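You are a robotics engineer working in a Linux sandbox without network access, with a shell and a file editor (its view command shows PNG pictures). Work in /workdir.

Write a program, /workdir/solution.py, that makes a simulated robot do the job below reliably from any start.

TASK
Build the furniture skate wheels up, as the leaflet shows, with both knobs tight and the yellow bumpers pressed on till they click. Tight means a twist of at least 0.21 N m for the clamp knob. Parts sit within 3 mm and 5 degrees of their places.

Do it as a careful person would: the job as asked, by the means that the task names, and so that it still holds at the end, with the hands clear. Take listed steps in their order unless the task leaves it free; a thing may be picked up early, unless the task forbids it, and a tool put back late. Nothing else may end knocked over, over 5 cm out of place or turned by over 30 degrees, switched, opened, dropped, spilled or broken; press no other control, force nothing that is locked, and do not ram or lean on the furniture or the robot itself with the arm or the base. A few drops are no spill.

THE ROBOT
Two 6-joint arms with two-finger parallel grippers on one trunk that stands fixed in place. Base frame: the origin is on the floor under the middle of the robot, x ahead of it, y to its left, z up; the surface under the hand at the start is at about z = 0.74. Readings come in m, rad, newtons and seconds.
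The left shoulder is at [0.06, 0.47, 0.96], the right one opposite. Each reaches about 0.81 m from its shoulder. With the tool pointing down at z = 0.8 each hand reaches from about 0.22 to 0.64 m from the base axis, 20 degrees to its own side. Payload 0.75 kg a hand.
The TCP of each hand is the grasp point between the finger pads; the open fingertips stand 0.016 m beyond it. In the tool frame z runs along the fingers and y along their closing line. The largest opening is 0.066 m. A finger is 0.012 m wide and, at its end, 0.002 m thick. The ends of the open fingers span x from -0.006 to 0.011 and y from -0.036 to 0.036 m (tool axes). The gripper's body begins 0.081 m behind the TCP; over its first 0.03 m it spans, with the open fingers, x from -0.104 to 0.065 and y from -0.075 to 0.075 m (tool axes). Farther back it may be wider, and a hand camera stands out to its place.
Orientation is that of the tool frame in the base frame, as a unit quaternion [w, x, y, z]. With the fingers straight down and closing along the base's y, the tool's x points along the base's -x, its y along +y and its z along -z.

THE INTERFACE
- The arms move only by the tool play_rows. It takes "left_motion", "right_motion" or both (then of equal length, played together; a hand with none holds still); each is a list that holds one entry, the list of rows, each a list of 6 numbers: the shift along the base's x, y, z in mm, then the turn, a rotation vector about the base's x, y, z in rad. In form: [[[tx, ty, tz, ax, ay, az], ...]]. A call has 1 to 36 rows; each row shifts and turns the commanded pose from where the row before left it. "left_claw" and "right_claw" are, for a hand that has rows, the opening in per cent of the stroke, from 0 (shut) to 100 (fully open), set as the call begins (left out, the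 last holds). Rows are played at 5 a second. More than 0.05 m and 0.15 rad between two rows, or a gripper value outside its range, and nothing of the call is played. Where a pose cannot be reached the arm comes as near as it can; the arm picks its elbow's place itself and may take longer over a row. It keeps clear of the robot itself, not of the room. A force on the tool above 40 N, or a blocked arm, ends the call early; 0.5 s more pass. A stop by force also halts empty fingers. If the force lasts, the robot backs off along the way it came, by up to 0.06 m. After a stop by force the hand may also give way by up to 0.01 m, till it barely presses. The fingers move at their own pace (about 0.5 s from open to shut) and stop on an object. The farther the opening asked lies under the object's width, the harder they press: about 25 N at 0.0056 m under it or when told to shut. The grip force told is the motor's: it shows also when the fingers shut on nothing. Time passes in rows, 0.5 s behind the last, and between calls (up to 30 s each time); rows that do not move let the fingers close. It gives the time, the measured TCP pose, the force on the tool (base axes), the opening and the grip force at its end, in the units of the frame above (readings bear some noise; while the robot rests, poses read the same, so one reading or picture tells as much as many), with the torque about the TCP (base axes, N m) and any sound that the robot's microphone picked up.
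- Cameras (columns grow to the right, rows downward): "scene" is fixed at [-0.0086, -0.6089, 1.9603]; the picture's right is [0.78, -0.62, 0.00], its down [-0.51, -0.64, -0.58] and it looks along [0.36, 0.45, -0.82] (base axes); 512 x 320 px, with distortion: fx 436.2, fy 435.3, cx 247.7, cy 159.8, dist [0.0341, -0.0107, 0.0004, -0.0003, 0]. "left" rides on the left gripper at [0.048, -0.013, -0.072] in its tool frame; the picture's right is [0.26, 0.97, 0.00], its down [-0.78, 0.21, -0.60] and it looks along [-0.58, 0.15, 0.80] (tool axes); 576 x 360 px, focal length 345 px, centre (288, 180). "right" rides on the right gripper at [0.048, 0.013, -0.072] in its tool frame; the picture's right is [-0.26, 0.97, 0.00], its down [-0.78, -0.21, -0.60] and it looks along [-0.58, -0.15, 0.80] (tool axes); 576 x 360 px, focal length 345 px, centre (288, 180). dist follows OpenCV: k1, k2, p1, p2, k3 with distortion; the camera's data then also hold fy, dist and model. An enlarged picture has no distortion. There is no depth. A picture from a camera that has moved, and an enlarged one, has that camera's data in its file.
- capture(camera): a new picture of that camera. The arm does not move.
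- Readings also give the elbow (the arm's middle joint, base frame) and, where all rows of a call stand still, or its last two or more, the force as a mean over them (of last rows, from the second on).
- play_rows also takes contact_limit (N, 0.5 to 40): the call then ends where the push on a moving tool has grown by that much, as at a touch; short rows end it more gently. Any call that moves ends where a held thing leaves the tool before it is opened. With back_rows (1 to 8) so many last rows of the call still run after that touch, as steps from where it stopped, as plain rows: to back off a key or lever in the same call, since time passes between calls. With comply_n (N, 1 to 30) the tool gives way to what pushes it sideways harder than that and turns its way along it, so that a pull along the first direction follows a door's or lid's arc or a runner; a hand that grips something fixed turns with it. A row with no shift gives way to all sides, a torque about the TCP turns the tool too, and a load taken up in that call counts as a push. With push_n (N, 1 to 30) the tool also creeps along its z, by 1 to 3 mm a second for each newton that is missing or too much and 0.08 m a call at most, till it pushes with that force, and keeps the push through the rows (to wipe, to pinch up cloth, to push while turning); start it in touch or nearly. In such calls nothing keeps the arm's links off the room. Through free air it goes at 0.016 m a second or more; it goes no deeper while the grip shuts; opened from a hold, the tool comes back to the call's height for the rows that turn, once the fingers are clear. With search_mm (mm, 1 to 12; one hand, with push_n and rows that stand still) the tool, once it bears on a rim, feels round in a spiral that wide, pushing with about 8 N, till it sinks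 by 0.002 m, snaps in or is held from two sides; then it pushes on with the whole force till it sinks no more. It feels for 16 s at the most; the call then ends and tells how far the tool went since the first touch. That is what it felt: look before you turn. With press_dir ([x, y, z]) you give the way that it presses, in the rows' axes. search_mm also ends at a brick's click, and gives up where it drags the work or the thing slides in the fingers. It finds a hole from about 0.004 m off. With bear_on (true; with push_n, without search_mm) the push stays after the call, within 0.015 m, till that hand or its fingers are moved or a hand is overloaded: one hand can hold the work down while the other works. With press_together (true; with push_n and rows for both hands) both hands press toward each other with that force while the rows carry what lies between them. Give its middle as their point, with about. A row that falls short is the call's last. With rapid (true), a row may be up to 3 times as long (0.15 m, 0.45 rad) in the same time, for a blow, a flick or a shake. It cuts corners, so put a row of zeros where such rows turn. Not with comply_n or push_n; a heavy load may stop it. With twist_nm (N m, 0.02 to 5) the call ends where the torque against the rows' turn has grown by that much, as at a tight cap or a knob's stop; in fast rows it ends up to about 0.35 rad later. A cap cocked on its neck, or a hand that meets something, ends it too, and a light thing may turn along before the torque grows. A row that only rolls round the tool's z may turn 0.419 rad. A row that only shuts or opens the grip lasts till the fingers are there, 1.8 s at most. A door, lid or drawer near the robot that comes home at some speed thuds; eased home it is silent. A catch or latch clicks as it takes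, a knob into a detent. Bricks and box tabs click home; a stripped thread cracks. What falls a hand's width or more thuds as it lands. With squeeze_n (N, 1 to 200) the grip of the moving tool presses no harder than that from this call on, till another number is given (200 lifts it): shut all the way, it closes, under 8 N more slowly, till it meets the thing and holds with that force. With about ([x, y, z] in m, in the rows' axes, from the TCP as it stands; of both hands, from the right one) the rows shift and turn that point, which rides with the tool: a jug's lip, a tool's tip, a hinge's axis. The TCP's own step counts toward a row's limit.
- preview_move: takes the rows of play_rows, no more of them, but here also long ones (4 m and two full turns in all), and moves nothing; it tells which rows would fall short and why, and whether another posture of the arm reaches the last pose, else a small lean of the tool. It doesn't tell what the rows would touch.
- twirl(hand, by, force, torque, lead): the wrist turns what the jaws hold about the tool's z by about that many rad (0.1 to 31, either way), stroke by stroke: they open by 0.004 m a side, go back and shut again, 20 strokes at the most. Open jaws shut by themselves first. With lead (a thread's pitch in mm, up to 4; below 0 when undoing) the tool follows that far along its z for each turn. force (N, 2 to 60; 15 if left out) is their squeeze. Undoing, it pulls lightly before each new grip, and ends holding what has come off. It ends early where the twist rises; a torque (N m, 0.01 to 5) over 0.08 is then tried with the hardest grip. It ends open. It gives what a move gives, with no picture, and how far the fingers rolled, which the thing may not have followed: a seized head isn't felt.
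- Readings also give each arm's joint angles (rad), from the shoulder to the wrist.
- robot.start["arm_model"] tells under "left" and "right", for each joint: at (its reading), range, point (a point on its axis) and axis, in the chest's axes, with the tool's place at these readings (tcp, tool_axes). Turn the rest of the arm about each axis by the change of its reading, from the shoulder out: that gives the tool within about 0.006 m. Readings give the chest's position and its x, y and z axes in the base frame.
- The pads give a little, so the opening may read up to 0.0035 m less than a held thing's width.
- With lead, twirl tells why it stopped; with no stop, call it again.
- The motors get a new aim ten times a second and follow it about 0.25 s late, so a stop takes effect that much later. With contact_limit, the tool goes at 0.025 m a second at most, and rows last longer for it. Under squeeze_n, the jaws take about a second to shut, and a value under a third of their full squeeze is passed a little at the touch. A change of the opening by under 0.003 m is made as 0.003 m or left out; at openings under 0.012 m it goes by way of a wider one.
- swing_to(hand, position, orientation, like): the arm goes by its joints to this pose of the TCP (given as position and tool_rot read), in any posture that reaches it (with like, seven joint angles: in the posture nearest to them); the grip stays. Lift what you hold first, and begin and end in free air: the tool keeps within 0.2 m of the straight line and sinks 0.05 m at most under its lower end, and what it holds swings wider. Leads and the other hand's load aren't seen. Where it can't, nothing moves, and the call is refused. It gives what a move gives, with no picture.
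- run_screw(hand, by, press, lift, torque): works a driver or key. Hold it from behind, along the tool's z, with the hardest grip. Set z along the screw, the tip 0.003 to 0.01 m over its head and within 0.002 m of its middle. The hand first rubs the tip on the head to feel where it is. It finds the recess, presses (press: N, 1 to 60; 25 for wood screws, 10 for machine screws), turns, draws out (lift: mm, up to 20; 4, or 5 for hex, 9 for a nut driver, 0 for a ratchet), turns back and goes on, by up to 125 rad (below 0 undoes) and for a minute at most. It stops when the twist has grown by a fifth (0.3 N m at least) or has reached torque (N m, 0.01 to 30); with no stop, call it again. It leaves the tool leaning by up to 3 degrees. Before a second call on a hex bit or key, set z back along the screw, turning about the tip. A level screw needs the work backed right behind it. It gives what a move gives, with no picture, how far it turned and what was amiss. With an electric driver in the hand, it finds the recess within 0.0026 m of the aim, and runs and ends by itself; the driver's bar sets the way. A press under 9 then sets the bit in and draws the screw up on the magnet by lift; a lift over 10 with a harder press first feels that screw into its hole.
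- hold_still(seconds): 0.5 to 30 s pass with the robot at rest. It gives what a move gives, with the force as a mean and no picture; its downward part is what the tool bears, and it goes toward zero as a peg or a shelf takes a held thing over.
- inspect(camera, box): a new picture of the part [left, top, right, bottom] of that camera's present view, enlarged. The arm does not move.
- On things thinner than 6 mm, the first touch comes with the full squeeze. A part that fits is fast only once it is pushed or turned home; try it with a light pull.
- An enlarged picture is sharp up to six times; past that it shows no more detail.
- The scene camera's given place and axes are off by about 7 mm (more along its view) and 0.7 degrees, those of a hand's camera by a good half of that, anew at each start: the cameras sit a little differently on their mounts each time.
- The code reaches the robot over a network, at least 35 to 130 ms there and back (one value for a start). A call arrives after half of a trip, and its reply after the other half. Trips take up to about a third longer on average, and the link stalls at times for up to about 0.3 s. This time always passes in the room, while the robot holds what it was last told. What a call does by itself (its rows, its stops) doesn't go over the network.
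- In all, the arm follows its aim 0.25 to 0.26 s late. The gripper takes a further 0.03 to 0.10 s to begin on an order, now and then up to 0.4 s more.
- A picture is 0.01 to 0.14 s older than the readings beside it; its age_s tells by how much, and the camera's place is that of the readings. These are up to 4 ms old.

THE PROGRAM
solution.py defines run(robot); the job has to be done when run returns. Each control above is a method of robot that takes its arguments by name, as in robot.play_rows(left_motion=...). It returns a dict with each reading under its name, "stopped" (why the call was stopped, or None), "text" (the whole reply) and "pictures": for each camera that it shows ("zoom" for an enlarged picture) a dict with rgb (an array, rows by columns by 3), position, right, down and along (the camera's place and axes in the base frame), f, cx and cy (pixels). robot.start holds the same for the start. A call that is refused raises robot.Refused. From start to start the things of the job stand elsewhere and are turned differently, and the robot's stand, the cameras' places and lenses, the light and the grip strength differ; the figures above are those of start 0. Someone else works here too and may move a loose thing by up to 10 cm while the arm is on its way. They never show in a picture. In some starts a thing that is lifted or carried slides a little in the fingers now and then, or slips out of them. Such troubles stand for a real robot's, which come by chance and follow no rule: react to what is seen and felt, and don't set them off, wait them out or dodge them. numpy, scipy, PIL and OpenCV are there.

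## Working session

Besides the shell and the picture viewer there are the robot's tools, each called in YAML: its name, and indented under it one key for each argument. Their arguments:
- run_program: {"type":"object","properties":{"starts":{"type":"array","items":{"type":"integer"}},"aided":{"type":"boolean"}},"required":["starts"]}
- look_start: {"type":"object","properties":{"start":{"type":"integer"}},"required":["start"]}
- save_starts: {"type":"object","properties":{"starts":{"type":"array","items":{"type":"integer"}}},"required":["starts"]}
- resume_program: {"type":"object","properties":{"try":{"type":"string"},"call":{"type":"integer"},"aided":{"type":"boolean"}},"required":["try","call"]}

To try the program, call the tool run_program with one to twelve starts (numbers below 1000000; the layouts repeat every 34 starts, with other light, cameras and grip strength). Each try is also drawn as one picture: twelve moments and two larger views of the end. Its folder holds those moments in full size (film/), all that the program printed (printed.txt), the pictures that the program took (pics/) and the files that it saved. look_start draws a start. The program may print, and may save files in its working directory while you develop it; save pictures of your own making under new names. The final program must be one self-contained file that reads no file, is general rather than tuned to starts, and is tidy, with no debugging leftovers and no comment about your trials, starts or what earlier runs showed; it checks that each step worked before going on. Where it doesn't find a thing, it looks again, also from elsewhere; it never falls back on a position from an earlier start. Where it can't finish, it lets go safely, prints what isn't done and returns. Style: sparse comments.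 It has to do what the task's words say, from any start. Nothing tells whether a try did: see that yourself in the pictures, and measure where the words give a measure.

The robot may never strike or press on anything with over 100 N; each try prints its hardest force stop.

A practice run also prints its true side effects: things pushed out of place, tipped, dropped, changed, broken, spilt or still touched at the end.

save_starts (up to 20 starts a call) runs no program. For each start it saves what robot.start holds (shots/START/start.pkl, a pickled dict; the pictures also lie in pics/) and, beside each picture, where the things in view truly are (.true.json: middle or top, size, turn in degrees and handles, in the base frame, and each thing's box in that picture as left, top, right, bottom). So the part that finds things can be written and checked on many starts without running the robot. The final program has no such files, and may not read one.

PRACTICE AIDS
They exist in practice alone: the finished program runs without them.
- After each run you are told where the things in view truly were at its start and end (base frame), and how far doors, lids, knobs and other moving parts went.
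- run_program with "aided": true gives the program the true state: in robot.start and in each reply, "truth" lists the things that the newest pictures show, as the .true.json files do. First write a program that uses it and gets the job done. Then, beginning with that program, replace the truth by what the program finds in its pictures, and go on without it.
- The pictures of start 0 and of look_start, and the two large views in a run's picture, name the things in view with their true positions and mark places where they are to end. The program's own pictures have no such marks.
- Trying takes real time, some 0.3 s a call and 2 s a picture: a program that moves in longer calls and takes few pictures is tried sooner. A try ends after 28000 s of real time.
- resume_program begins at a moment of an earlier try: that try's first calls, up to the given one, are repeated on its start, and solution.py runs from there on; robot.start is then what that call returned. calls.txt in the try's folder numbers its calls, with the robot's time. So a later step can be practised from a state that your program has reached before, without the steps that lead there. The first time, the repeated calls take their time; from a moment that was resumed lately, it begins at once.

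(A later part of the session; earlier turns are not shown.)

```bash
cd /workdir; cat src/d_kin.py
```

```text
# ---------------------------------------------------------------- arm

STIFFNESS = np.array([43, 265, 227, 10.4, 37, 10.4])
PLAY = np.array([2, 15, 9, 4, 4.5, 4]) / 1000
NIMBLE = np.array([1, 0, 0, 0.4, 1, 0])
DOWNWARD = np.r_[-UP, 0, 0, 0]


class Chain:
    """The kinematics of one arm. With all joints at zero it points straight up."""

    def __init__(self, model, chest):
        real = [i for i, axis in enumerate(model["axis"]) if norm(np.array(axis)) > 0.5]
        T, points, signs = np.eye(4), [], []
        for i, k in zip(real, (2, 1, 1, 2, 1, 2)):
            point, axis = np.array(model["point"][i]), np.array(model["axis"][i])
            points.append(apply(T, point))
            signs.append(np.sign((T[:3, :3] @ axis)[k]))
            T = T @ about(exp(-model["at"][i] * unit(axis)), point)
        self.shoulder = points[1] + np.round(chest, 3)
        upper = (points[2] - points[1]) * (1, 0, 1)
        self.upper, self.kink = norm(upper), np.arctan2(upper[0], upper[2])
        self.fore = points[4][2] - points[2][2]
        self.hand = apply(T, model["tcp"])[2] - points[4][2]
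        self.limits = np.sort(np.array(model["range"])[real] * np.array(signs)[:, None], axis=1)

    def frames(self, q):
        """The tool's pose, and a point on and the direction of each joint's axis."""
        a, b, c, d, e, f = np.moveaxis(q, -1, 0)
        R1 = rot(2, a)
        R3 = R1 @ rot(1, b + c)
        R5 = R3 @ rot(2, d) @ rot(1, e)
        elbow = self.shoulder + (R1 @ rot(1, b + self.kink))[..., 2] * self.upper
        wrist = elbow + R3[..., 2] * self.fore
        points = [self.shoulder, self.shoulder, elbow, wrist, wrist, wrist]
        axes = [UP, R1[..., 1], R1[..., 1], R3[..., 2], R5[..., 1], R5[..., 2]]
        return pose(wrist + R5[..., 2] * self.hand, R5 @ rot(2, f)), points, axes

    def tool(self, q):
        return self.frames(q)[0]

    def jacobian(self, q):
        T, points, axes = self.frames(q)
        return np.c_[np.cross(axes, T[:3, 3] - np.array(points)), axes].T

    def joints(self, T, least_bend=0.22):
        """The joint angles for a tool pose; beyond its reach the arm is stretched toward it."""
        w = T[..., :3, 3] - T[..., :3, 2] * self.hand - self.shoulder
        cosine = (norm(w) ** 2 - self.upper ** 2 - self.fore ** 2) / (2 * self.upper * self.fore)
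        bend = np.arccos(np.clip(cosine, -1, np.cos(least_bend)))
        waist = np.arctan2(w[..., 1], w[..., 0])
        slope = (np.arctan2(norm(w[..., :2]), w[..., 2])
                 - np.arctan2(self.fore * np.sin(bend), self.upper + self.fore * np.cos(bend)))
        M = flip(rot(2, waist) @ rot(1, slope + bend)) @ T[..., :3, :3]
        return np.stack([waist, slope - self.kink, bend + self.kink, np.arctan2(M[..., 1, 2], M[..., 0, 2]),
                         np.arccos(np.clip(M[..., 2, 2], -1, 1)), np.arctan2(M[..., 2, 1], -M[..., 2, 0])], -1)


def aim(p, heading, tilt):
    """A tool pose that leans by tilt toward heading, with the camera on its upper side."""
    return pose(p, rot(2, heading) @ rot(1, np.pi - tilt) @ rot(2, np.pi))


class Arm:
    """One arm with its hand and camera. Poses are true ones, in the deck's frame.

    The joints lag behind their aim by their friction, so the aim is led ahead by as much.
    The readings' errors are learnt from where the bench shows in the pictures."""

    def __init__(self, robot, side):
        self.robot, self.side, self.sign = robot, side, 1 if side == "left" else -1
        self.chain = Chain(robot.start["arm_model"][side], robot.start["chest position"])
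        self.bounds = self.chain.limits + (0.04, -0.04)
        self.bounds[2:5, 0] = -np.inf, -2.0, 0.2
        self.bounds[3, 1] = 2.0
        self.sounds = ""
        self.take(robot.start)
        plumb = pose(self.read[:3, 3], rot(1, np.pi))
        self.command = plumb if norm(gap(self.read, plumb)) < 4 * DEG else self.read
        self.offset, self.lead = np.zeros(6), np.zeros(6)
        self.base, self.zero, self.tip = np.eye(4), np.zeros(6), np.eye(4)
        self.cov = np.diag(np.r_[0.01, 0.015, 0.02, 0.04, 0.04, 0.05, [2 * MM] * 3, [0.01] * 3,
                                 0.02, 0.02, 0.006, 0.003, 0.003, 0.04] ** 2)
        self.mount, self.cast, self.slip = None, np.zeros(2), np.eye(4)
        self.held = None

    # ---- where it is

    def take(self, reply):
        w, x, y, z = reply[self.side + "_tool_rot"]
        self.read = pose(reply[self.side + "_position"], Rotation.from_quat([x, y, z, w]).as_matrix())
        self.q = self.chain.joints(self.read, 0)
        self.width = reply[self.side + "_gripper_width"]
        self.torque = (UP - self.read[:3, 2]) @ reply[self.side + "_wrist_torque"] / 2
        self.sounds += str(reply.get("heard", ""))
        return reply

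    def tool(self, q=None):
        return self.slip @ self.base @ self.chain.tool((self.q if q is None else q) + self.zero) @ self.tip

    def joints(self, T):
        return self.chain.joints(inv(self.slip @ self.base) @ T @ inv(self.tip)) - self.zero

    def bend(self, q):
        return q[..., 2] + self.zero[2] - self.chain.kink

    def spare(self, q):
        """How far the joints are from the bounds that they are kept within."""
        return np.minimum(np.minimum(q - self.bounds[:, 0], self.bounds[:, 1] - q).min(-1), self.bend(q) - 0.3)

    def sensitivity(self):
        T, turn = self.tool(), np.kron(np.eye(2), self.base[:3, :3])
        return np.c_[turn @ self.chain.jacobian(self.q + self.zero), np.kron(np.eye(2), T[:3, :3]), lever(T[:3, 3])]

    def doubt(self):
        B = self.sensitivity()
        return B @ self.cov @ B.T + spread(1.3 * MM, 0.009)

    def learn(self, T, cov):
        """Takes in the tool's pose as seen; what the model can't explain is kept as slip."""
        self.slip = np.eye(4)
        B, S = self.sensitivity(), self.doubt()
        gain = self.cov @ B.T @ inv(S)
        x = gain @ gap(self.tool(), T)
        self.cov = self.cov - gain @ (S - cov) @ gain.T
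        self.zero, self.tip = self.zero + x[:6], self.tip @ twist(x[6:12], np.zeros(3))
        self.base = twist(x[12:], np.zeros(3)) @ self.base
        self.slip = T @ inv(self.tool())

    # ---- moving

    def send(self, goals, may_stop=False, **options):
        """Plays commanded poses as rows; tells whether they were stopped."""
        rows, last = [], self.command
        for goal in goals:
            row, last = gap(last, goal), goal
            n = int(max(norm(row[:3]) / 0.049, norm(row[3:]) / 0.148)) + 1
            rows += [row * (1000, 1000, 1000, 1, 1, 1) / n] * n
        for batch in np.array_split(np.array(rows), (len(rows) + 35) // 36):
            reply = self.take(self.robot.play_rows(**{self.side + "_motion": [batch.tolist()]}, **options))
            if reply["stopped"]:
                self.lead, self.command = np.zeros(6), self.read
                if may_stop:
                    return True
                raise Setback(reply["stopped"])
        self.command = last
        return False

    def claw(self, width):
        return {self.side + "_claw": float(np.clip(width / 0.066 * 100, 0, 100))}

    def grip(self, width, squeeze=200):
        self.send([self.command], True, squeeze_n=squeeze, **self.claw(width))
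        return self.width

    def rest(self, seconds):
        self.take(self.robot.hold_still(seconds=seconds))

    def note_lag(self):
        lag = gap(self.chain.tool(self.q + self.lead * PLAY), self.command)
        if norm(lag[:3]) > 45 * MM or norm(lag[3:]) > 12 * DEG:
            self.lead, self.offset = np.zeros(6), np.zeros(6)
            raise Setback("the %s arm did not get where it was sent" % self.side)
        self.offset = np.clip(lag, -np.repeat((0.02, 0.07), 3), np.repeat((0.02, 0.07), 3))

    def follow(self, path, touching=False, push=0, **options):
        """Plays joint positions, bent by as much as the joints give when they push down with a force.

        In free air, what is left of the lag is learnt."""
        goals = []
        for before, q, force in zip(np.vstack([self.q, path]), path, np.broadcast_to(push, len(path))):
            self.lead = np.clip(self.lead + (q - before) / 0.002, -1, 1)
            give = force * DOWNWARD @ self.chain.jacobian(q) / STIFFNESS
            goals.append(nudged(self.chain.tool(q + self.lead * PLAY + give), self.offset))
        stopped = self.send(goals, **options)
        if not (stopped or touching):
            self.note_lag()
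        return stopped

    def trace(self, path, speed, **options):
        """Follows a dense joint path, eased at both ends; speed is in m per row."""
        tools = self.chain.tool(path)
        d = gap(tools[:-1], tools[1:])
        effort = np.max([norm(d[:, :3]) / speed, norm(d[:, 3:]) / 0.135, abs(np.diff(path, axis=0)).max(1) / 0.25], 0)
        s = np.r_[0, np.cumsum(effort + 1e-9)]
        for n in range(1, 400):
            pace = np.minimum(np.minimum((np.arange(n) + 1) / 1.7, (n - np.arange(n)) / 2.8), 1)
            if pace.sum() >= s[-1]:
                break
        at = np.cumsum(pace) / pace.sum() * s[-1]
        return self.follow(np.stack([np.interp(at, s, q) for q in path.T], 1), **options)

    def bounded(self, path):
        return np.clip(path, *(self.bounds + (-0.03, 0.03)).T)

    def posture(self, poses):
        """The joint path through poses, from the present joint angles on."""
        return np.vstack([self.q, self.bounded(np.unwrap(np.vstack([self.q, self.joints(poses)]), axis=0)[1:])])

    def line(self, T, speed=20 * MM, **options):
        return self.trace(self.posture(between(self.tool(), T, 12)[1:]), speed, **options)

    def descend(self, T):
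        """Comes down to T from a fixed height, so that the joints lag alike each time."""
        heights = np.array([40, 40, 31, 21, 13, 6, 2, 0]) * MM
        if self.tool()[2, 3] < T[2, 3] + 25 * MM:
            self.line(raised(self.tool(), T[2, 3] + 25 * MM - self.tool()[2, 3]), 12 * MM, touching=True)
        self.follow(self.posture(raised(T, heights))[1:])

    def steer(self, point, shift, touching=False):
        """Shifts a point of the hand a little; sideways this takes the waist and wrist alone, which lag least."""
        J, turn = self.chain.jacobian(self.q), self.base[:3, :3].T
        moves = (lever(turn @ (point - self.tool()[:3, 3])) @ J)[:3]
        side, shift = moves[:2] * NIMBLE, turn @ shift
        dq = NIMBLE * (side.T @ np.linalg.solve(side @ side.T + 3e-4 * np.eye(2), shift[:2]))
        if abs(dq[0]) > 0.0005:
            dq[0], self.lead[0] = dq[0] + (np.sign(dq[0]) - self.lead[0]) * PLAY[0], np.sign(dq[0])
        goal = nudged(raised(self.command, shift[2] - moves[2] @ dq), J @ dq)
        self.send(between(self.command, goal, 2)[1:])
        if not touching:
            self.note_lag()

    def ease(self, T, within=1.3 * MM):
        """Steers down to T from just above it."""
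        for _ in range(4):
            miss = gap(self.tool(), T)[:3]
            if norm(miss[:2]) < within and miss[2] > -within:
                break
            self.steer(self.tool()[:3, 3], np.r_[0.8 * miss[:2], np.clip(miss[2], -6 * MM, 0)], True)
        note("eased", self, T)

    def travel(self, T, **options):
        """Goes up, over everything on the bench, and down to T."""
        cloud = gripper(self.width)
        if self.held:
            cloud = np.vstack([cloud, apply(self.held.grip, self.held.kind.corners)])

        def lifted(poses):
            return raised(poses, np.maximum(CLEAR - apply(poses, cloud)[..., 2].min(-1), 0))

        self.slip = np.eye(4)
        up = self.posture(between(self.tool(), lifted(self.tool()), 6))
        down = np.unwrap(self.bounded(self.joints(between(T, lifted(T), 6))), axis=0)[::-1]
        across = np.linspace(up[-1], down[0], 40)
        across = across + wrap(self.joints(lifted(self.tool(across))) - across)
        self.trace(np.vstack([up, self.bounded(across), down]), 38 * MM, **options)

    # ---- its camera

    def overview(self, p, height):
        """A pose from which the camera looks down on p."""
        to = p[:2] - apply(self.base, self.chain.shoulder)[:2]
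        poses = aim(np.r_[p[:2], height - 0.085], np.arctan2(to[1], to[0]) + self.sign * 0.4, 35 * DEG)
        poses = pose(np.outer(np.arange(30) * -0.01, np.r_[unit(to), 0])) @ poses
        return poses[np.argmax(self.spare(self.joints(poses)) > 0.02)]

    def shoot(self):
        return self.robot.capture(camera=self.side)["pictures"][self.side]

    def view(self, shot):
        self.slip = np.eye(4)
        view = View(shot, self.tool() @ self.mount, self.cast)
        view.screens = [(fingers(self.width + 0.5 * MM), self.tool())]
        return view

    def calibrate(self, shot):
        """Finds the camera's place on the hand from the fingers in a picture."""
        view, pair = View(shot), fingers(self.width)
        fit = max((Fit([view], pair, self.read @ pose(UP * dz), spread(4 * MM, 0.004), view.T[:3, 3], (24, 12, 8, 5, 3))
                   for dz in (0, 5 * MM, -5 * MM)), key=lambda f: f.count)
        self.mount = inv(fit.T if fit.share > 0.4 else self.read) @ view.T
        note("mount", self.side, fit.share)
        return fit.share > 0.6
```

```bash
cd /workdir; cat src/e_find.py
```

```text
# ---------------------------------------------------------------- parts

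PAD = np.array([2.5, 0, 10]) * MM


class Kind:
    """A sort of part: its shape, how it can lie, how it can be held, and where it goes.

    grasps[hold, way] is the tool's pose in the part's frame. The ways of one hold
    differ only by a turn that the part's symmetry or its axle allows.
    The part meets its pins at guide over its seat and sinks by itself to within rest of it."""

    def __init__(self, name, solids, period, area, falls, width, grasps, places, level, guide, rest):
        self.name, self.solids, self.period, self.area = name, solids, period, np.array(area) * MM ** 2
        self.colour, self.middle = solids[0].stuff, solids[0].middle
        self.corners = np.vstack([s.corners for s in solids])
        self.skin = np.vstack([self.corners[::2]] + [s.points[::4] for s in solids if s.bulky])
        self.radius = norm(self.corners[:, :2]).max()
        self.falls = [exp(np.array(w) * DEG) for w in falls]
        self.width, self.grasps = width * MM, grasps
        self.seats = [pose(np.r_[at, level] * MM) for at in places]
        self.guide, self.rest = guide * MM, rest * MM

    def resting(self, R, at):
        """Its pose when it is turned by R and let down with its coloured middle over a point, and the level it meets."""
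        T = pose((at - R @ self.middle) * (1, 1, 0), R)
        P = apply(T, self.skin)
        level = ground(P)
        depth = level - P[..., 2]
        return raised(T, depth.max(-1)), np.take_along_axis(level, depth.argmax(-1)[..., None], -1)[..., 0]

    def stances(self, R, at):
        """The poses in which it may lie over a point, level or propped on a step, and the doubt about their tilt."""
        T, level = self.resting(R, at)
        yield T, 1.5 * DEG
        for out in np.array([(1, 0, 0), (-1, 0, 0), (0, 1, 0), (0, -1, 0)]):
            if ground(at + out * 8 * MM) < level <= ground(at - out * self.radius):
                poses, levels = self.resting(exp(np.outer(np.arange(3, 52, 3) * DEG, np.cross(UP, out))) @ R, at)
                if (levels < level).any():
                    yield poses[np.argmax(levels < level)], 4 * DEG

    def askew(self, grasp):
        """By how much a grasp of a long part is turned off square; the part yields as the fingers shut."""
        return wrap(np.arctan2(-grasp[..., 0, 1], grasp[..., 1, 1]), np.pi) * (self.solids is BAR)

    def span(self, grasp):
        if self.solids is CASTOR:
            return np.where(abs(grasp[..., 0, 1]) > 0.95, 31 * MM, self.width)
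        return np.where(abs(grasp[..., 2, 1]) > 0.95, self.corners[:, 2].max(), self.width)

    def opening(self, grasp, placing=False):
        return np.minimum(self.span(grasp) + (10 if placing else 18) * MM + 0.03 * abs(self.askew(grasp)), 66 * MM)

    def like(self, T, other):
        """The same pose of the part, turned by its symmetry to be nearest to another."""
        yaw = yaw_of(inv(T) @ other)
        return T @ pose(R=rot(2, yaw - wrap(yaw, np.pi) if self.period == np.pi else yaw))

    def miss(self, T, goal):
        return gap(self.like(T, goal), goal)


def ground(P):
    x, y = abs(P[..., 0]), abs(P[..., 1])
    return np.where((x < 0.1) & (y < 0.15), 0, np.where((x < BOARD_HALF[0]) & (y < BOARD_HALF[1]), BOARD_Z, TABLE_Z))


def grasps(height, depth, tilts, yaws, swings=(0,), skews=(0,), shifts=(0,), rolls=(0,)):
    """Tool poses that bring the pads, depth behind the fingertips, to both sides of a point."""
    t, x, r = grid(tilts, shifts, rolls).T[..., None]
    a, s, k = grid(yaws, swings, skews).T * DEG
    way = pose(UP * height * MM, rot(0, s) @ rot(2, a)) @ pose(x[..., None] * (MM, 0, 0), rot(2, k))
    return way @ aim(np.zeros(3), 0, t * DEG) @ pose(R=rot(2, r * DEG)) @ pose((-PAD[0], 0, (depth - 16) * MM))


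def round_grasps(height, depth, half):
    """Holds across a round part, and the two by its end faces."""
    yaws = np.arange(0, 360, 15)
    return np.vstack([grasps(height, depth, np.arange(-180, 180, 5), yaws), grasps(half, 6, [90], yaws, rolls=(90, -90))])


TILTS = np.arange(-65, 66, 5)
CASTORS = Kind("castor", CASTOR, np.pi, (300, 2600), [(0, 111, 0), (97, 0, 0)], 50,
               np.vstack([grasps(34, 10, TILTS, (0, 180), np.arange(-60, 61, 20)), grasps(32, 8, TILTS, (90, 270), [0] * 7)]),
               CASTOR_SEATS, 0, 8, 0)
BARS = Kind("keeper bar", BAR, np.pi, (900, 4500), [], 32,
            grasps(8, 4, TILTS, (0, 180), skews=(0, -20, 20, -35, 35), shifts=(-32, 0, 32)), STUDS, 3, 23.5, 0)
KNOBS = Kind("clamp knob", KNOB, np.pi / 3, (250, 1500), [(0, 92, 0), (0, 180, 0)], 31,
             round_grasps(20, 6, 13), STUDS, 15, 11.5, 7)
BUMPERS = Kind("bumper", BUMPER, 0, (450, 1700), [(0, 90, 0)], 35, round_grasps(11, 5.5, 10), PEGS, 0, 12.5, 3)
KINDS = (CASTORS, BARS, KNOBS, BUMPERS)


class Part:
    """A part's pose, its seat once it is fitted, and its pose in the hand while it is held."""

    def __init__(self, kind, T):
        self.kind, self.T, self.seat, self.grip, self.origin = kind, T, None, None, None
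        self.rank, self.moves, self.setbacks, self.presses = 0.0, 0, 0, 0
        self.checked, self.home = False, False

    @property
    def middle(self):
        return apply(self.T, self.kind.middle)

    def sits(self, seat):
        """Whether it is on the pins of a seat; a round part may still have to be screwed or pressed down."""
        miss = self.kind.miss(self.T, seat)
        aside, above, askew = (6 * MM, 10 * MM, 20 * DEG) if self.kind.rest else (2.5 * MM, 2.3 * MM, 4 * DEG)
        return norm(miss[:2]) < aside and -miss[2] < above and norm(miss[3:]) < askew


def hanging(T):
    """A castor's pose once it has swung level about its axle."""
    return T @ about(rot(0, np.arctan2(-T[2, 1], T[2, 2])), UP * AXLE)


# ---------------------------------------------------------------- finding things

def reaches(view, p, doubt):
    """Search widths in pixels for a thing whose place is known within doubt."""
    first = np.clip(doubt * view.f / norm(p - view.T[:3, 3]), 4, 30)
    return np.geomspace(first, 2, int(np.log(first / 2) / 0.55) + 2).round().astype(int)


def hull(uv):
    """The convex outline of picture points, and its middle."""
    outline = cv2.convexHull(np.asarray(uv, np.float32))
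    m = cv2.moments(outline)
    return outline, np.array([m["m10"], m["m01"]]) / max(m["m00"], 1e-6)


def patches(view, kind, known):
    """The outlines and places of the patches that have the kind's colour and size and are none of the known parts."""
    mask = (view.maps[kind.colour] > 0.5) & ~view.covered(view.screens[:1] + [(kind.solids[:1], p.T) for p in known])
    mask = cv2.morphologyEx(mask.astype(np.uint8), cv2.MORPH_OPEN, np.ones((5, 5), np.uint8))
    for contour in cv2.findContours(mask, cv2.RETR_EXTERNAL, cv2.CHAIN_APPROX_SIMPLE)[0]:
        outline, uv = hull(contour)
        p = view.on_level(uv, ground(view.on_level(uv, kind.middle[2])) + kind.middle[2])
        area = cv2.contourArea(outline) * ((p - view.T[:3, 3]) @ view.T[:3, 2] / view.f) ** 2 / norm(view.rays(uv))
        if kind.area[0] < area < kind.area[1] and -0.4 < p[0] < 0.25 and abs(p[1]) < 0.62:
            yield outline, p


def lying_guesses(view, kind, outline, p):
    """Poses in which a part may lie there: how well each covers the patch, and the doubt about its tilt."""
    turns = [(rot(2, a), 0) for a in np.arange(0, kind.period or 0.1, 15 * DEG)]
    turns += [(rot(2, a) @ R, 2 * DEG) for R in kind.falls for a in np.arange(18) * 20 * DEG]
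    target = hull(outline)[1]

    def recentred(T):
        middle = apply(T, kind.middle)
        shape, uv = hull(view.project(apply(T, kind.solids[0].corners)))
        return shape + np.float32(target - uv), view.on_level(view.project(middle) + target - uv, middle[2])

    for R, rarity in turns:
        for T, doubt in kind.stances(R, recentred(kind.resting(R, p)[0])[1]):
            shape, middle = recentred(T)
            shared = cv2.intersectConvexConvex(shape, outline)[0]
            overlap = shared / (cv2.contourArea(shape) + cv2.contourArea(outline) - shared)
            yield overlap, pose(middle - apply(T, kind.middle)) @ T, doubt + rarity


def fit_part(view, kind, guess, cov, doubt, shape=np.eye(4)):
    """Fits a part; shown is how much of it is in sight, score how much of that matches."""
    centre = apply(guess, kind.middle)
    fit = Fit([view], [s.moved(shape) for s in kind.solids], guess, cov, centre, reaches(view, centre, doubt))
    P = apply(fit.T, kind.solids[0].points[::3])
    fit.shown = np.mean(view.holds(view.project(P)) & ~view.hidden(P, view.screens[:1]))
    fit.score = fit.share if fit.count > 8 else 0.0
    return fit


def best_fit(view, kind, guesses, shift):
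    """The best fit from a list of poses with the doubt about their tilt; the doubtful ones count less."""
    fits = []
    for T, doubt in guesses:
        cov = spread((shift, shift, doubt / 35), (doubt, doubt, 40 * shift)) + view.doubt_at(apply(T, kind.middle))
        fit = fit_part(view, kind, T, cov, max(shift, 6 * MM))
        fit.rank = fit.score - doubt / 2
        fits.append(fit)
        if fit.rank > 0.94:
            break
    return max(fits, key=lambda f: f.rank)


def find(view, kind, outline, p):
    """The best fit of a loose part to a patch."""
    guesses = [g[1:] for g in sorted(lying_guesses(view, kind, outline, p), key=lambda g: g[2] / 2 - g[0])[:8]]
    fit = best_fit(view, kind, guesses, 8 * MM)
    if fit.score < 0.75 and norm(p[:2] / (0.125, 0.175)) < 1.4:
        propped = best_fit(view, kind, [(raised(T, 5 * MM), 14 * DEG) for T, _ in guesses[:4]], 8 * MM)
        fit = max(fit, propped, key=lambda f: f.rank)
    return fit


def refind(view, kind, T):
    """The best fit of a part that was seen at T before."""
    up = T[:3, 2]
    tilt = min([np.eye(3)] + kind.falls, key=lambda R: abs(R[2, 2] - up[2]))[2]
    turn = Rotation.align_vectors([UP], [T[:3, :3] @ tilt])[0].as_matrix()
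    guesses = [(T, 2 * DEG)] + list(kind.stances(turn @ T[:3, :3], apply(T, kind.middle))) + [(T, 8 * DEG)]
    return best_fit(view, kind, guesses, 4 * MM)


def hollow_face(view, T):
    """Which end of a bumper is turned to the camera (1 top, -1 underside, 0 neither), and whether it shows a hole."""
    facing = unit(view.T[:3, 3] - apply(T, BUMPERS.middle)) @ T[:3, 2]
    P = apply(T, lathe([(r, 20 * (facing > 0)) for r in (1, 2.5, 10, 12)], sides=12))
    uv = view.project(P)
    if abs(facing) < 0.45 or not view.holds(uv).all() or view.hidden(P[:24], view.screens).any():
        return 0, False
    u, v = uv.round().astype(int).T
    light = view.rgb[v, u, :2].sum(1)
    note("face", facing, np.median(light[:24]) / np.median(light[24:]))
    return int(np.sign(facing)), np.median(light[:24]) < 0.8 * np.median(light[24:])


def find_deck(view):
    """The deck's rough pose in the view's frame: wood with the dark mat all round it."""
    step, top = 4 * MM, 0.775
    xs, ys = np.arange(0.15, 1.0, step), np.arange(-0.6, 0.6, step)
    uv = view.project(grid(xs, ys, [top])).reshape(len(xs), len(ys), 2).astype(np.float32)
    free = ~view.covered(view.screens[:1])
    wood, mat = (cv2.remap(view.maps[name] * free, uv, None, cv2.INTER_LINEAR) for name in ("wood", "mat"))
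    best = (-np.inf, None)
    for yaw in np.arange(-20, 21, 4) * DEG:
        x, y, _ = abs(grid(np.arange(-45, 46), np.arange(-60, 61), [0]) * step @ rot(2, yaw)).T.reshape(3, 91, 121)
        inside = (x < 0.1) & (y < 0.15)
        pattern = np.float32(inside) - (~inside & (x < 0.145) & (y < 0.21))
        _, score, _, (j, i) = cv2.minMaxLoc(cv2.filter2D(wood - mat, -1, pattern, borderType=cv2.BORDER_CONSTANT))
        best = max(best, (score, pose((xs[i], ys[j], top), rot(2, yaw))), key=lambda b: b[0])
    return best[1]


# ---------------------------------------------------------------- choosing grasps

BACK_OFF = pose(np.array([15, 0, -55]) * MM)


def room(poses, cloud, bodies):
    """For each tool pose, the least free space between the gripper and the things about it."""
    P = apply(poses, cloud)
    margin = np.broadcast_to(2 * MM + 0.05 * norm(cloud * (1, 0, 1) - UP * 16 * MM), P.shape[:2])
    free = P[..., 2] - ground(P) - margin + 2.2 * MM
    lo, hi = P.min((0, 1)) - 0.03, P.max((0, 1)) + 0.03
    for solids, T in bodies:
        for s in solids:
            middle = apply(T, s.middle)
            if s.bulky and (middle + s.radius > lo).all() and (middle - s.radius < hi).all():
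                near = ((P - middle) ** 2).sum(-1) < (s.radius + 0.02) ** 2
                distance = (apply(inv(T), P[near]) @ s.planes[:, :3].T + s.planes[:, 3]).max(1)
                free[near] = np.minimum(free[near], distance - margin[near])
    return free.min(1)


class Options:
    """What each grasp of a part at T costs an arm. Free space is checked only as it matters."""

    def __init__(self, arm, kind, T, bodies, placing=False, guide=0.0):
        askew = abs(kind.askew(kind.grasps))
        self.kind, self.poses, self.bodies = kind, T @ kind.grasps, bodies
        self.own = [(kind.solids, T)]
        self.widths = kind.opening(kind.grasps, placing)
        self.q = arm.joints(self.poses)
        stages = (self.poses, self.poses @ BACK_OFF, raised(self.poses, guide + 0.015))
        spare = np.min([arm.spare(arm.joints(P)) for P in stages], 0)
        up = self.poses[..., 2, :3]
        sight, slant, lean = np.arccos(np.clip([-up @ arm.mount[:3, 2], up[..., 1], -up[..., 2]], -1, 1)) / DEG
        cost = (ramp(spare, 0.15, 0) ** 2 + (sight / 70) ** 2 + ((slant - 90) / 35) ** 2 + (lean / 60) ** 2 + 4 * askew
                + (1.2 if guide else 0.5) * ramp(arm.bend(self.q), 1.0, 0.3) ** 2 + (guide > 0) * 2.5 * ramp(sight, 30, 60))
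        aside = norm(apply(kind.grasps, PAD)[..., :2]) > 0.01
        cost += 0.5 * aside + 1.0 * (kind.span(kind.grasps) < kind.width)
        self.open = (spare > 0) & (lean < 67) & ~(placing & (askew > 0.1)) & ~((guide > 0) & aside)
        self.cost = np.where(self.open, cost, np.inf)

    def check(self, rank):
        chosen = self.open & (rank <= np.sort(np.where(self.open, rank, np.inf), None)[30]) & np.isfinite(rank)
        if chosen.any():
            cloud, bodies = np.array([gripper(w) for w in self.widths[chosen]]), self.bodies + self.own
            free = np.minimum(*(room(self.poses[chosen] @ T, cloud, bodies) for T in (np.eye(4), BACK_OFF)))
            self.cost[chosen] += np.where(free > -1.5 * MM, ramp(free, 2 * MM, 0) / 2 + 3 * ramp(free, 0, -1.5 * MM), np.inf)
            self.open &= ~chosen

    def least(self):
        while self.open.flat[self.cost.argmin()]:
            self.check(self.cost)
        return self.cost.min()

    def pair(self, puts):
        """The cheapest hold that serves both to pick here and to put there: its cost and the two grasps."""
        roll = abs(self.q[:, :, None, 5] - puts.q[:, None, :, 5])
        extra = 0.15 * roll + (self.kind is CASTORS) * 2 * ramp(roll, 2.2, 3)
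        while True:
            cost = self.cost[:, :, None] + puts.cost[:, None] + extra
            hold, i, j = np.unravel_index(cost.argmin(), cost.shape)
            if np.isinf(cost.min()) or not (self.open[hold, i] or puts.open[hold, j]):
                return cost.min(), self.kind.grasps[hold, i], self.kind.grasps[hold, j]
            self.check(cost.min(2))
            puts.check(cost.min(1))
```

```bash
cd /workdir; sed -n 1,330p src/f_job.py
```

```text
# ---------------------------------------------------------------- the job

MAT_TINT = np.array([-0.01, -0.10])
SURVEY = np.array([(-90, 300), (60, 300), (-20, 420), (130, 400), (-170, 250), (110, 200), (-120, 430),
                   (-40, 90), (90, 80), (-190, 80), (-260, 330), (20, 520)]) * MM
PITCH = 1.25 * MM
SNUG, TIGHT = 0.2, 0.47


def note(*words):
    pass


class Eyes:
    """Keeps track of the bench and of the parts on it."""

    def __init__(self, robot):
        self.robot = robot
        self.arms = [Arm(robot, side) for side in HANDS]
        self.parts, self.bench, self.active, self.lost = [], BENCH, None, None

    def loose(self, kind=None):
        held = [arm.held for arm in self.arms]
        return [p for p in self.parts if kind in (None, p.kind) and p.seat is None and p not in held]

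    def use(self, arm):
        if self.active not in (None, arm):
            self.park(self.active)
        self.active = arm

    def park(self, arm):
        q = np.array([-0.15 * arm.sign, -0.25, 1.9, 0, 1.35, np.clip(arm.q[5], -2.7, 2.7)])
        arm.travel(arm.tool(q))

    def look(self, arm, shot=None):
        """A new picture, with the hand's pose set right by what it shows of the bench."""
        view = arm.view(shot or arm.shoot())
        tool, doubt, pair = arm.tool(), arm.doubt(), view.screens[0][0]
        view.screens += [(p.kind.solids, p.T) for p in self.loose()]
        if arm.held:
            view.screens.append((arm.held.kind.solids, tool @ arm.held.grip))
        view.pivot, view.cov, ahead = tool[:3, 3], doubt, view.on_level(view.centre, 0)
        size = np.sqrt(np.trace(view.doubt_at(ahead)[:3, :3]))
        offsets = [(0, 0)] if size < 7 * MM else grid((0, -1, 1), (0, -1, 1)) * min(size, 15 * MM)
        fit = max((Fit([view], self.bench, np.eye(4), doubt, view.pivot, reaches(view, ahead, 2.5 * size),
                       start=np.r_[d, 0, 0, 0, 0]) for d in offsets), key=lambda f: f.count)
        view.anchored = fit.share > 0.45 and fit.count > 30
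        note("look", arm, view, fit)
        if view.anchored:
            view.T, view.cov = inv(fit.T) @ view.T, fit.cov
            arm.learn(inv(fit.T) @ tool, fit.cov)
        view.screens = [(pair, arm.tool()), ([s for s in self.bench if s.bulky], np.eye(4))]
        return view

    def balance(self, arm, view):
        """Takes the camera's colour cast from the mat."""
        P = grid(np.arange(-140, 141, 10), np.arange(-420, 421, 10), [-20]) * MM
        uv = view.project(P)
        u, v = uv[view.holds(uv) & ~view.hidden(P, view.screens)].astype(int).T
        if len(u) > 50:
            arm.cast = np.median(view.tints[v, u], 0) - MAT_TINT

    def scan(self, view, known=()):
        """Brings the list of loose parts up to date, but for the known ones; returns those that the view shows."""
        seen = list(known)
        for kind in KINDS:
            done = [p for p in self.parts if p.kind is kind and (p.seat is not None or p in known)]
            for outline, p in patches(view, kind, done):
                if not view.holds(outline, 2).all() and any(norm(q.middle - p) < 0.05 for q in self.loose(kind)):
                    continue
                fit = find(view, kind, outline, p)
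                note("found", kind, view, fit)
                clash = any(norm(q.middle - apply(fit.T, kind.middle)) < 32 * MM for q in self.parts if q.kind is not kind)
                if fit.score > (0.68 if fit.shown > 0.95 else 0.8) and fit.shown > 0.7 and not clash:
                    seen.append(self.enter(kind, fit, known))
        for part in self.loose():
            if part not in seen and self.gone(view, part):
                note("gone", part.kind.name, part.middle)
                self.parts.remove(part)
        return seen

    def gone(self, view, part):
        P = apply(part.T, part.kind.solids[0].corners[::5] / 2 + part.kind.middle / 2)
        uv, others = view.project(P), [(p.kind.solids, p.T) for p in self.loose() if p is not part]
        if not view.holds(uv, 15).all() or view.hidden(P, view.screens + others).any():
            return False
        u, v = uv.astype(int).T
        return view.maps[part.kind.colour][v, u].mean() < 0.08

    def enter(self, kind, fit, known):
        new = Part(kind, fit.T)
        new.rank = fit.rank + fit.shown
        for part in self.loose(kind):
            if norm(part.middle - new.middle) < 26 * MM:
                same = norm(part.middle - new.middle) < 8 * MM
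                if part not in known and not (same and part.rank > new.rank):
                    part.T, part.rank, part.checked = new.T, new.rank, False
                return part
        self.parts.append(new)
        return new

    def update(self, view, part):
        """Finds a part again about where it was; tells whether it is there."""
        fit = refind(view, part.kind, part.T)
        note("refit", part.kind, view, fit)
        if fit.score > 0.62:
            part.T, part.rank = fit.T, 3
        return bool(fit.score > 0.62)

    def confirm(self, arm, part):
        view = self.look(arm)
        if not self.update(view, part) and part not in self.scan(view):
            self.lose(part, part.middle)
            raise Setback("it is not where it was put")

    def lose(self, part, near):
        self.parts, self.lost = [p for p in self.parts if p is not part], near

    def begin(self):
        """Each arm finds its camera's place, the deck, and the parts on its side."""
        for arm in self.arms:
            calibrated = arm.calibrate(self.robot.start["pictures"][arm.side])
            self.park(arm)
            if not calibrated:
                arm.calibrate(arm.shoot())
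        for arm in self.arms:
            self.use(arm)
            for x, y in ((0.5, 0.17), (0.56, 0.1), (0.45, 0.25), (0.58, 0.25)):
                arm.base = np.eye(4)
                arm.travel(arm.overview(np.array([x, y * arm.sign]), 1.14))
                shot = arm.shoot()
                arm.base = inv(find_deck(arm.view(shot)))
                view = self.look(arm, shot)
                if view.anchored:
                    self.balance(arm, view)
                    break
            else:
                raise Setback("the deck was not found")
            for n, at in enumerate(SURVEY[:7]):
                here = [p.kind for p in self.parts if p.T[1, 3] * arm.sign > 0]
                if n >= 2 and all(2 * here.count(kind) >= len(kind.seats) for kind in KINDS):
                    break
                self.survey(arm, at * (1, arm.sign))

    def survey(self, arm, at):
        self.use(arm)
        arm.travel(arm.overview(at, 0.28), **arm.claw(0.066))
        return self.scan(self.look(arm))

    def search(self, kind, near):
        """Looks about a point, and then all over the bench, until another part of a kind shows."""
        known = self.loose(kind)
        places = sorted(np.vstack([SURVEY, SURVEY * (1, -1)]), key=lambda at: (at[1] * near[1] < 0, norm(at - near[:2])))
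        for at in [near[:2]] + places:
            self.survey(self.arms[int(at[1] < 0)], at)
            if any(p not in known for p in self.loose(kind)):
                return

    def check_ends(self, arm, part):
        """Looks at an end of a fallen bumper, to tell on which side its hole is."""
        poses = (part.T @ BUMPERS.grasps[::2] @ pose(np.array([60, 0, -100]) * MM)).reshape(-1, 4, 4)
        facing = abs(unit(apply(poses, arm.mount[:3, 3]) - part.middle) @ part.T[:3, 2])
        cost = abs(facing - 0.8) + abs(poses[:, 2, 1]) + (1 + poses[:, 2, 2]) / 2
        fine = (arm.spare(arm.joints(poses)) > 0.05) & (apply(poses, gripper(0.066)[::4])[..., 2].min(1) > 0.03)
        self.use(arm)
        for T in poses[fine][np.argsort(cost[fine])][:30:10]:
            if room(T[None], gripper(0.066), self.obstacles(part)) > 0:
                arm.travel(T, **arm.claw(0.066))
                view = self.look(arm)
                if not self.update(view, part):
                    break
                self.orient(view, part)
                if part.checked:
                    break
        part.checked = True

    def orient(self, view, part):
        end, hole = hollow_face(view, part.T)
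        if end and hole != (end < 0):
            part.T = part.T @ about(rot(0, np.pi), BUMPERS.middle)
        part.checked |= end != 0

    def obstacles(self, part=None):
        fixed = [s for s in self.bench + AROUND if s not in BOARD + DECK[:1]]
        return [(fixed, np.eye(4))] + [(p.kind.solids, p.T) for p in self.loose() if p is not part]


class Planner(Eyes):
    """Chooses the arm, the part and the grasp."""

    def options(self, arm, part, T=None, guide=0.0):
        return Options(arm, part.kind, part.T if T is None else T, self.obstacles(part), T is not None, guide)

    def spots(self, arm, part):
        """Poses on free, flat places in which to set a part down for a new grasp, the handiest first."""
        kind, shoulder = part.kind, apply(arm.base, arm.chain.shoulder)
        P = np.vstack([grid(np.arange(-100, 101, 40), np.r_[-380:-200:40, 220:390:40], [0]),
                       grid([-215], np.arange(-360, 361, 60), [0]), grid((-50, 0, 50), [0], [0])]) * MM
        P = [p for p in P if all(norm((p - q.middle)[:2]) > kind.radius + q.kind.radius + 12 * MM
                                 for q in self.parts if q is not part)]
        P.sort(key=lambda p: abs(norm((p - shoulder)[:2]) - 0.47) + 0.2 * norm(p - part.middle))
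        stances = [(np.eye(3), (30, -30, 60, -60, 0) if kind.period == np.pi else (0,))]
        if lean_of(part.T) > 1:
            stances += [(R, (180, 150, 210, 90, -90)) for R in kind.falls[:1] if kind is not CASTORS]
            stances += [(rot(1, a), (0, 180)) for a in (15 * DEG,) if kind is CASTORS]
        for R, turns in stances:
            for p in P[:8]:
                heading = np.arctan2(p[1] - shoulder[1], p[0] - shoulder[0])
                for turn in turns:
                    yield kind.resting(rot(2, heading + arm.sign * turn * DEG) @ R, p)[0]

    def plan(self, kind, seat):
        """The next transfer toward a seat: arm, part, goal, and the grasps to pick and to put."""
        loose = self.loose(kind)
        for parts in [p for p in loose if p.T[1, 3] * seat[1, 3] > 0], loose:
            best = self.cheapest(parts, seat)
            if np.isfinite(best[0]):
                note("plan", kind, seat, best)
                return best[1:]
        raise NoWay("no way was found to bring it there")

    def cheapest(self, parts, seat):
        best, staged = (np.inf,), []
        for part in parts:
            for arm in self.arms:
                picks, puts = self.options(arm, part), self.options(arm, part, seat, part.kind.guide)
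                cost, first, last = picks.pair(puts)
                best = min(best, (cost + part.setbacks, arm, part, seat, first, last), key=lambda plan: plan[0])
                staged.append((picks, puts, arm, part))
        if not staged:
            return best
        floor, puts, setter = min(((puts.least(), puts, arm) for _, puts, arm, _ in staged), key=lambda s: s[0])
        for picks, _, arm, part in sorted(staged, key=lambda s: s[0].least() + s[3].setbacks + (s[2] is not setter)):
            least = picks.least() + floor + part.setbacks + 2.5 + 3 * part.moves
            for spot in self.spots(setter, part):
                if best[0] <= least + 1:
                    break
                cost, first, last = picks.pair(self.options(arm, part, spot))
                if cost + floor + 2.5 < best[0]:
                    onward = min(self.options(setter, part, spot).pair(puts)[0], 20 + 10 * lean_of(spot))
                    cost += onward + part.setbacks + 1.5 + 3 * part.moves
                    best = min(best, (cost, arm, part, spot, first, last), key=lambda plan: plan[0])
        return best

    def sweep(self, arm, knob, seat):
        """The longest clockwise stroke about a knob, as poses of the tool in the seat's frame."""
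        best, bodies = [], self.obstacles(knob)
        for tilt in sorted(range(-50, 51, 5), key=abs):
            poses = grasps(18, 6, [tilt], np.arange(720, 0, -10))[0]
            q = arm.joints(seat @ poses)
            fine = (arm.spare(q) > 0.05) & (arm.spare(arm.joints(raised(seat @ poses, 20 * MM))) > 0.01)
            fine &= abs(np.diff(q, axis=0, prepend=q[:1])).max(1) < 0.6
            if fine.any():
                fine[fine] = room(seat @ poses[fine], gripper(46 * MM), bodies) > 0
            runs = ndimage.label(fine)[0]
            for k in range(1, runs.max() + 1):
                run = poses[runs == k]
                n = min(len(run) if len(run) < 7 else (len(run) - 1) // 6 * 6 + 1, 19)
                if n > len(best):
                    best = run[(len(run) - n) // 2:][:n]
        return best


class Job(Planner):
    """Handles the parts."""

    def pick(self, arm, part, grasp):
        kind, planned = part.kind, part.T
        self.use(arm)
        arm.travel(planned @ grasp @ BACK_OFF, **arm.claw(kind.opening(grasp)))
        view = self.look(arm)
        there = self.update(view, part)
        if part not in self.scan(view, [part] * there):
            self.lose(part, planned[:3, 3])
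            raise Setback("it is no longer where it was")
        if kind is BUMPERS:
            self.orient(view, part)
        T = kind.like(part.T, planned)
        moved, target = gap(planned, T), T @ grasp
        if (norm(moved[:3]) > 12 * MM or norm(moved[3:]) > 12 * DEG or arm.spare(arm.joints(target)) < -0.04
                or room(target[None], gripper(kind.opening(grasp)), self.obstacles(part)) < -3 * MM):
            raise Setback("it lies otherwise than it seemed")
        arm.line(raised(target, 6 * MM))
        arm.ease(target)
        width = arm.grip(0)
        note("width", width)
        if not -9 * MM < width - kind.span(grasp) < 3 * MM:
            arm.grip(kind.opening(grasp))
            arm.line(arm.tool() @ BACK_OFF)
            raise Setback("the fingers did not close on it")
        part.grip = inv(arm.tool()) @ T @ pose(R=rot(2, kind.askew(grasp)))
        part.grip[1, 3] -= apply(part.grip @ grasp, PAD)[1]
        arm.held, part.origin = part, arm.tool()
        arm.line(raised(arm.tool(), 25 * MM), 12 * MM, touching=True)
        if arm.tool()[2, 3] < part.origin[2, 3] + 8 * MM:
            arm.line(part.origin, touching=True)
            self.release(arm)
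            raise Setback("it is stuck")

    def in_hand(self, arm):
        """Looks where the hand is and how the part sits in the fingers."""
        part, kind = arm.held, arm.held.kind
        if arm.width < 12 * MM:
            raise Setback("it slipped out of the fingers")
        view = self.look(arm)
        tool = arm.tool()
        guess, axes = tool @ part.grip, tool[:3, :3]
        turn = (4 if kind.period == np.pi else 2) * DEG
        across = part.grip[1, :3]
        squash = (kind is BUMPERS) * np.clip(1 - (arm.width + 1.2 * MM) / kind.span(inv(part.grip)), 0, 0.09)
        shape = about(np.eye(3) - squash * np.outer(across, across), kind.middle)
        fits = [fit_part(view, kind, T, spread(np.array([2.5, 1, 2.5]) * MM, turn, axes), 4 * MM, shape)
                for T in [guess] + [hanging(guess)] * (kind is CASTORS)]
        if max(f.score for f in fits) < 0.8:
            guesses = [about(exp(axes[:, 1] * a * DEG), apply(tool, PAD)) @ guess for a in (0, -15, 15, -30, 30)]
            guesses += [guess @ about(rot(0, a * DEG), UP * AXLE) if kind is CASTORS else raised(guess, a * 0.6 * MM)
                        for a in (-10, 10)]
            for T in guesses:
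                fits.append(fit_part(view, kind, T, spread(np.array([6, 1.5, 6]) * MM, 2 * turn, axes), 9 * MM, shape))
                fits[-1].score -= 0.08
        fit = max(fits, key=lambda f: f.score)
        note("held", kind, view, fit)
        if fit.score > 0.4:
            part.grip = inv(tool) @ fit.T
        return fit.score > 0.4

    def aimed(self, arm, tool, goal):
        """The tool's pose, near the given one, that brings the held part to goal."""
```

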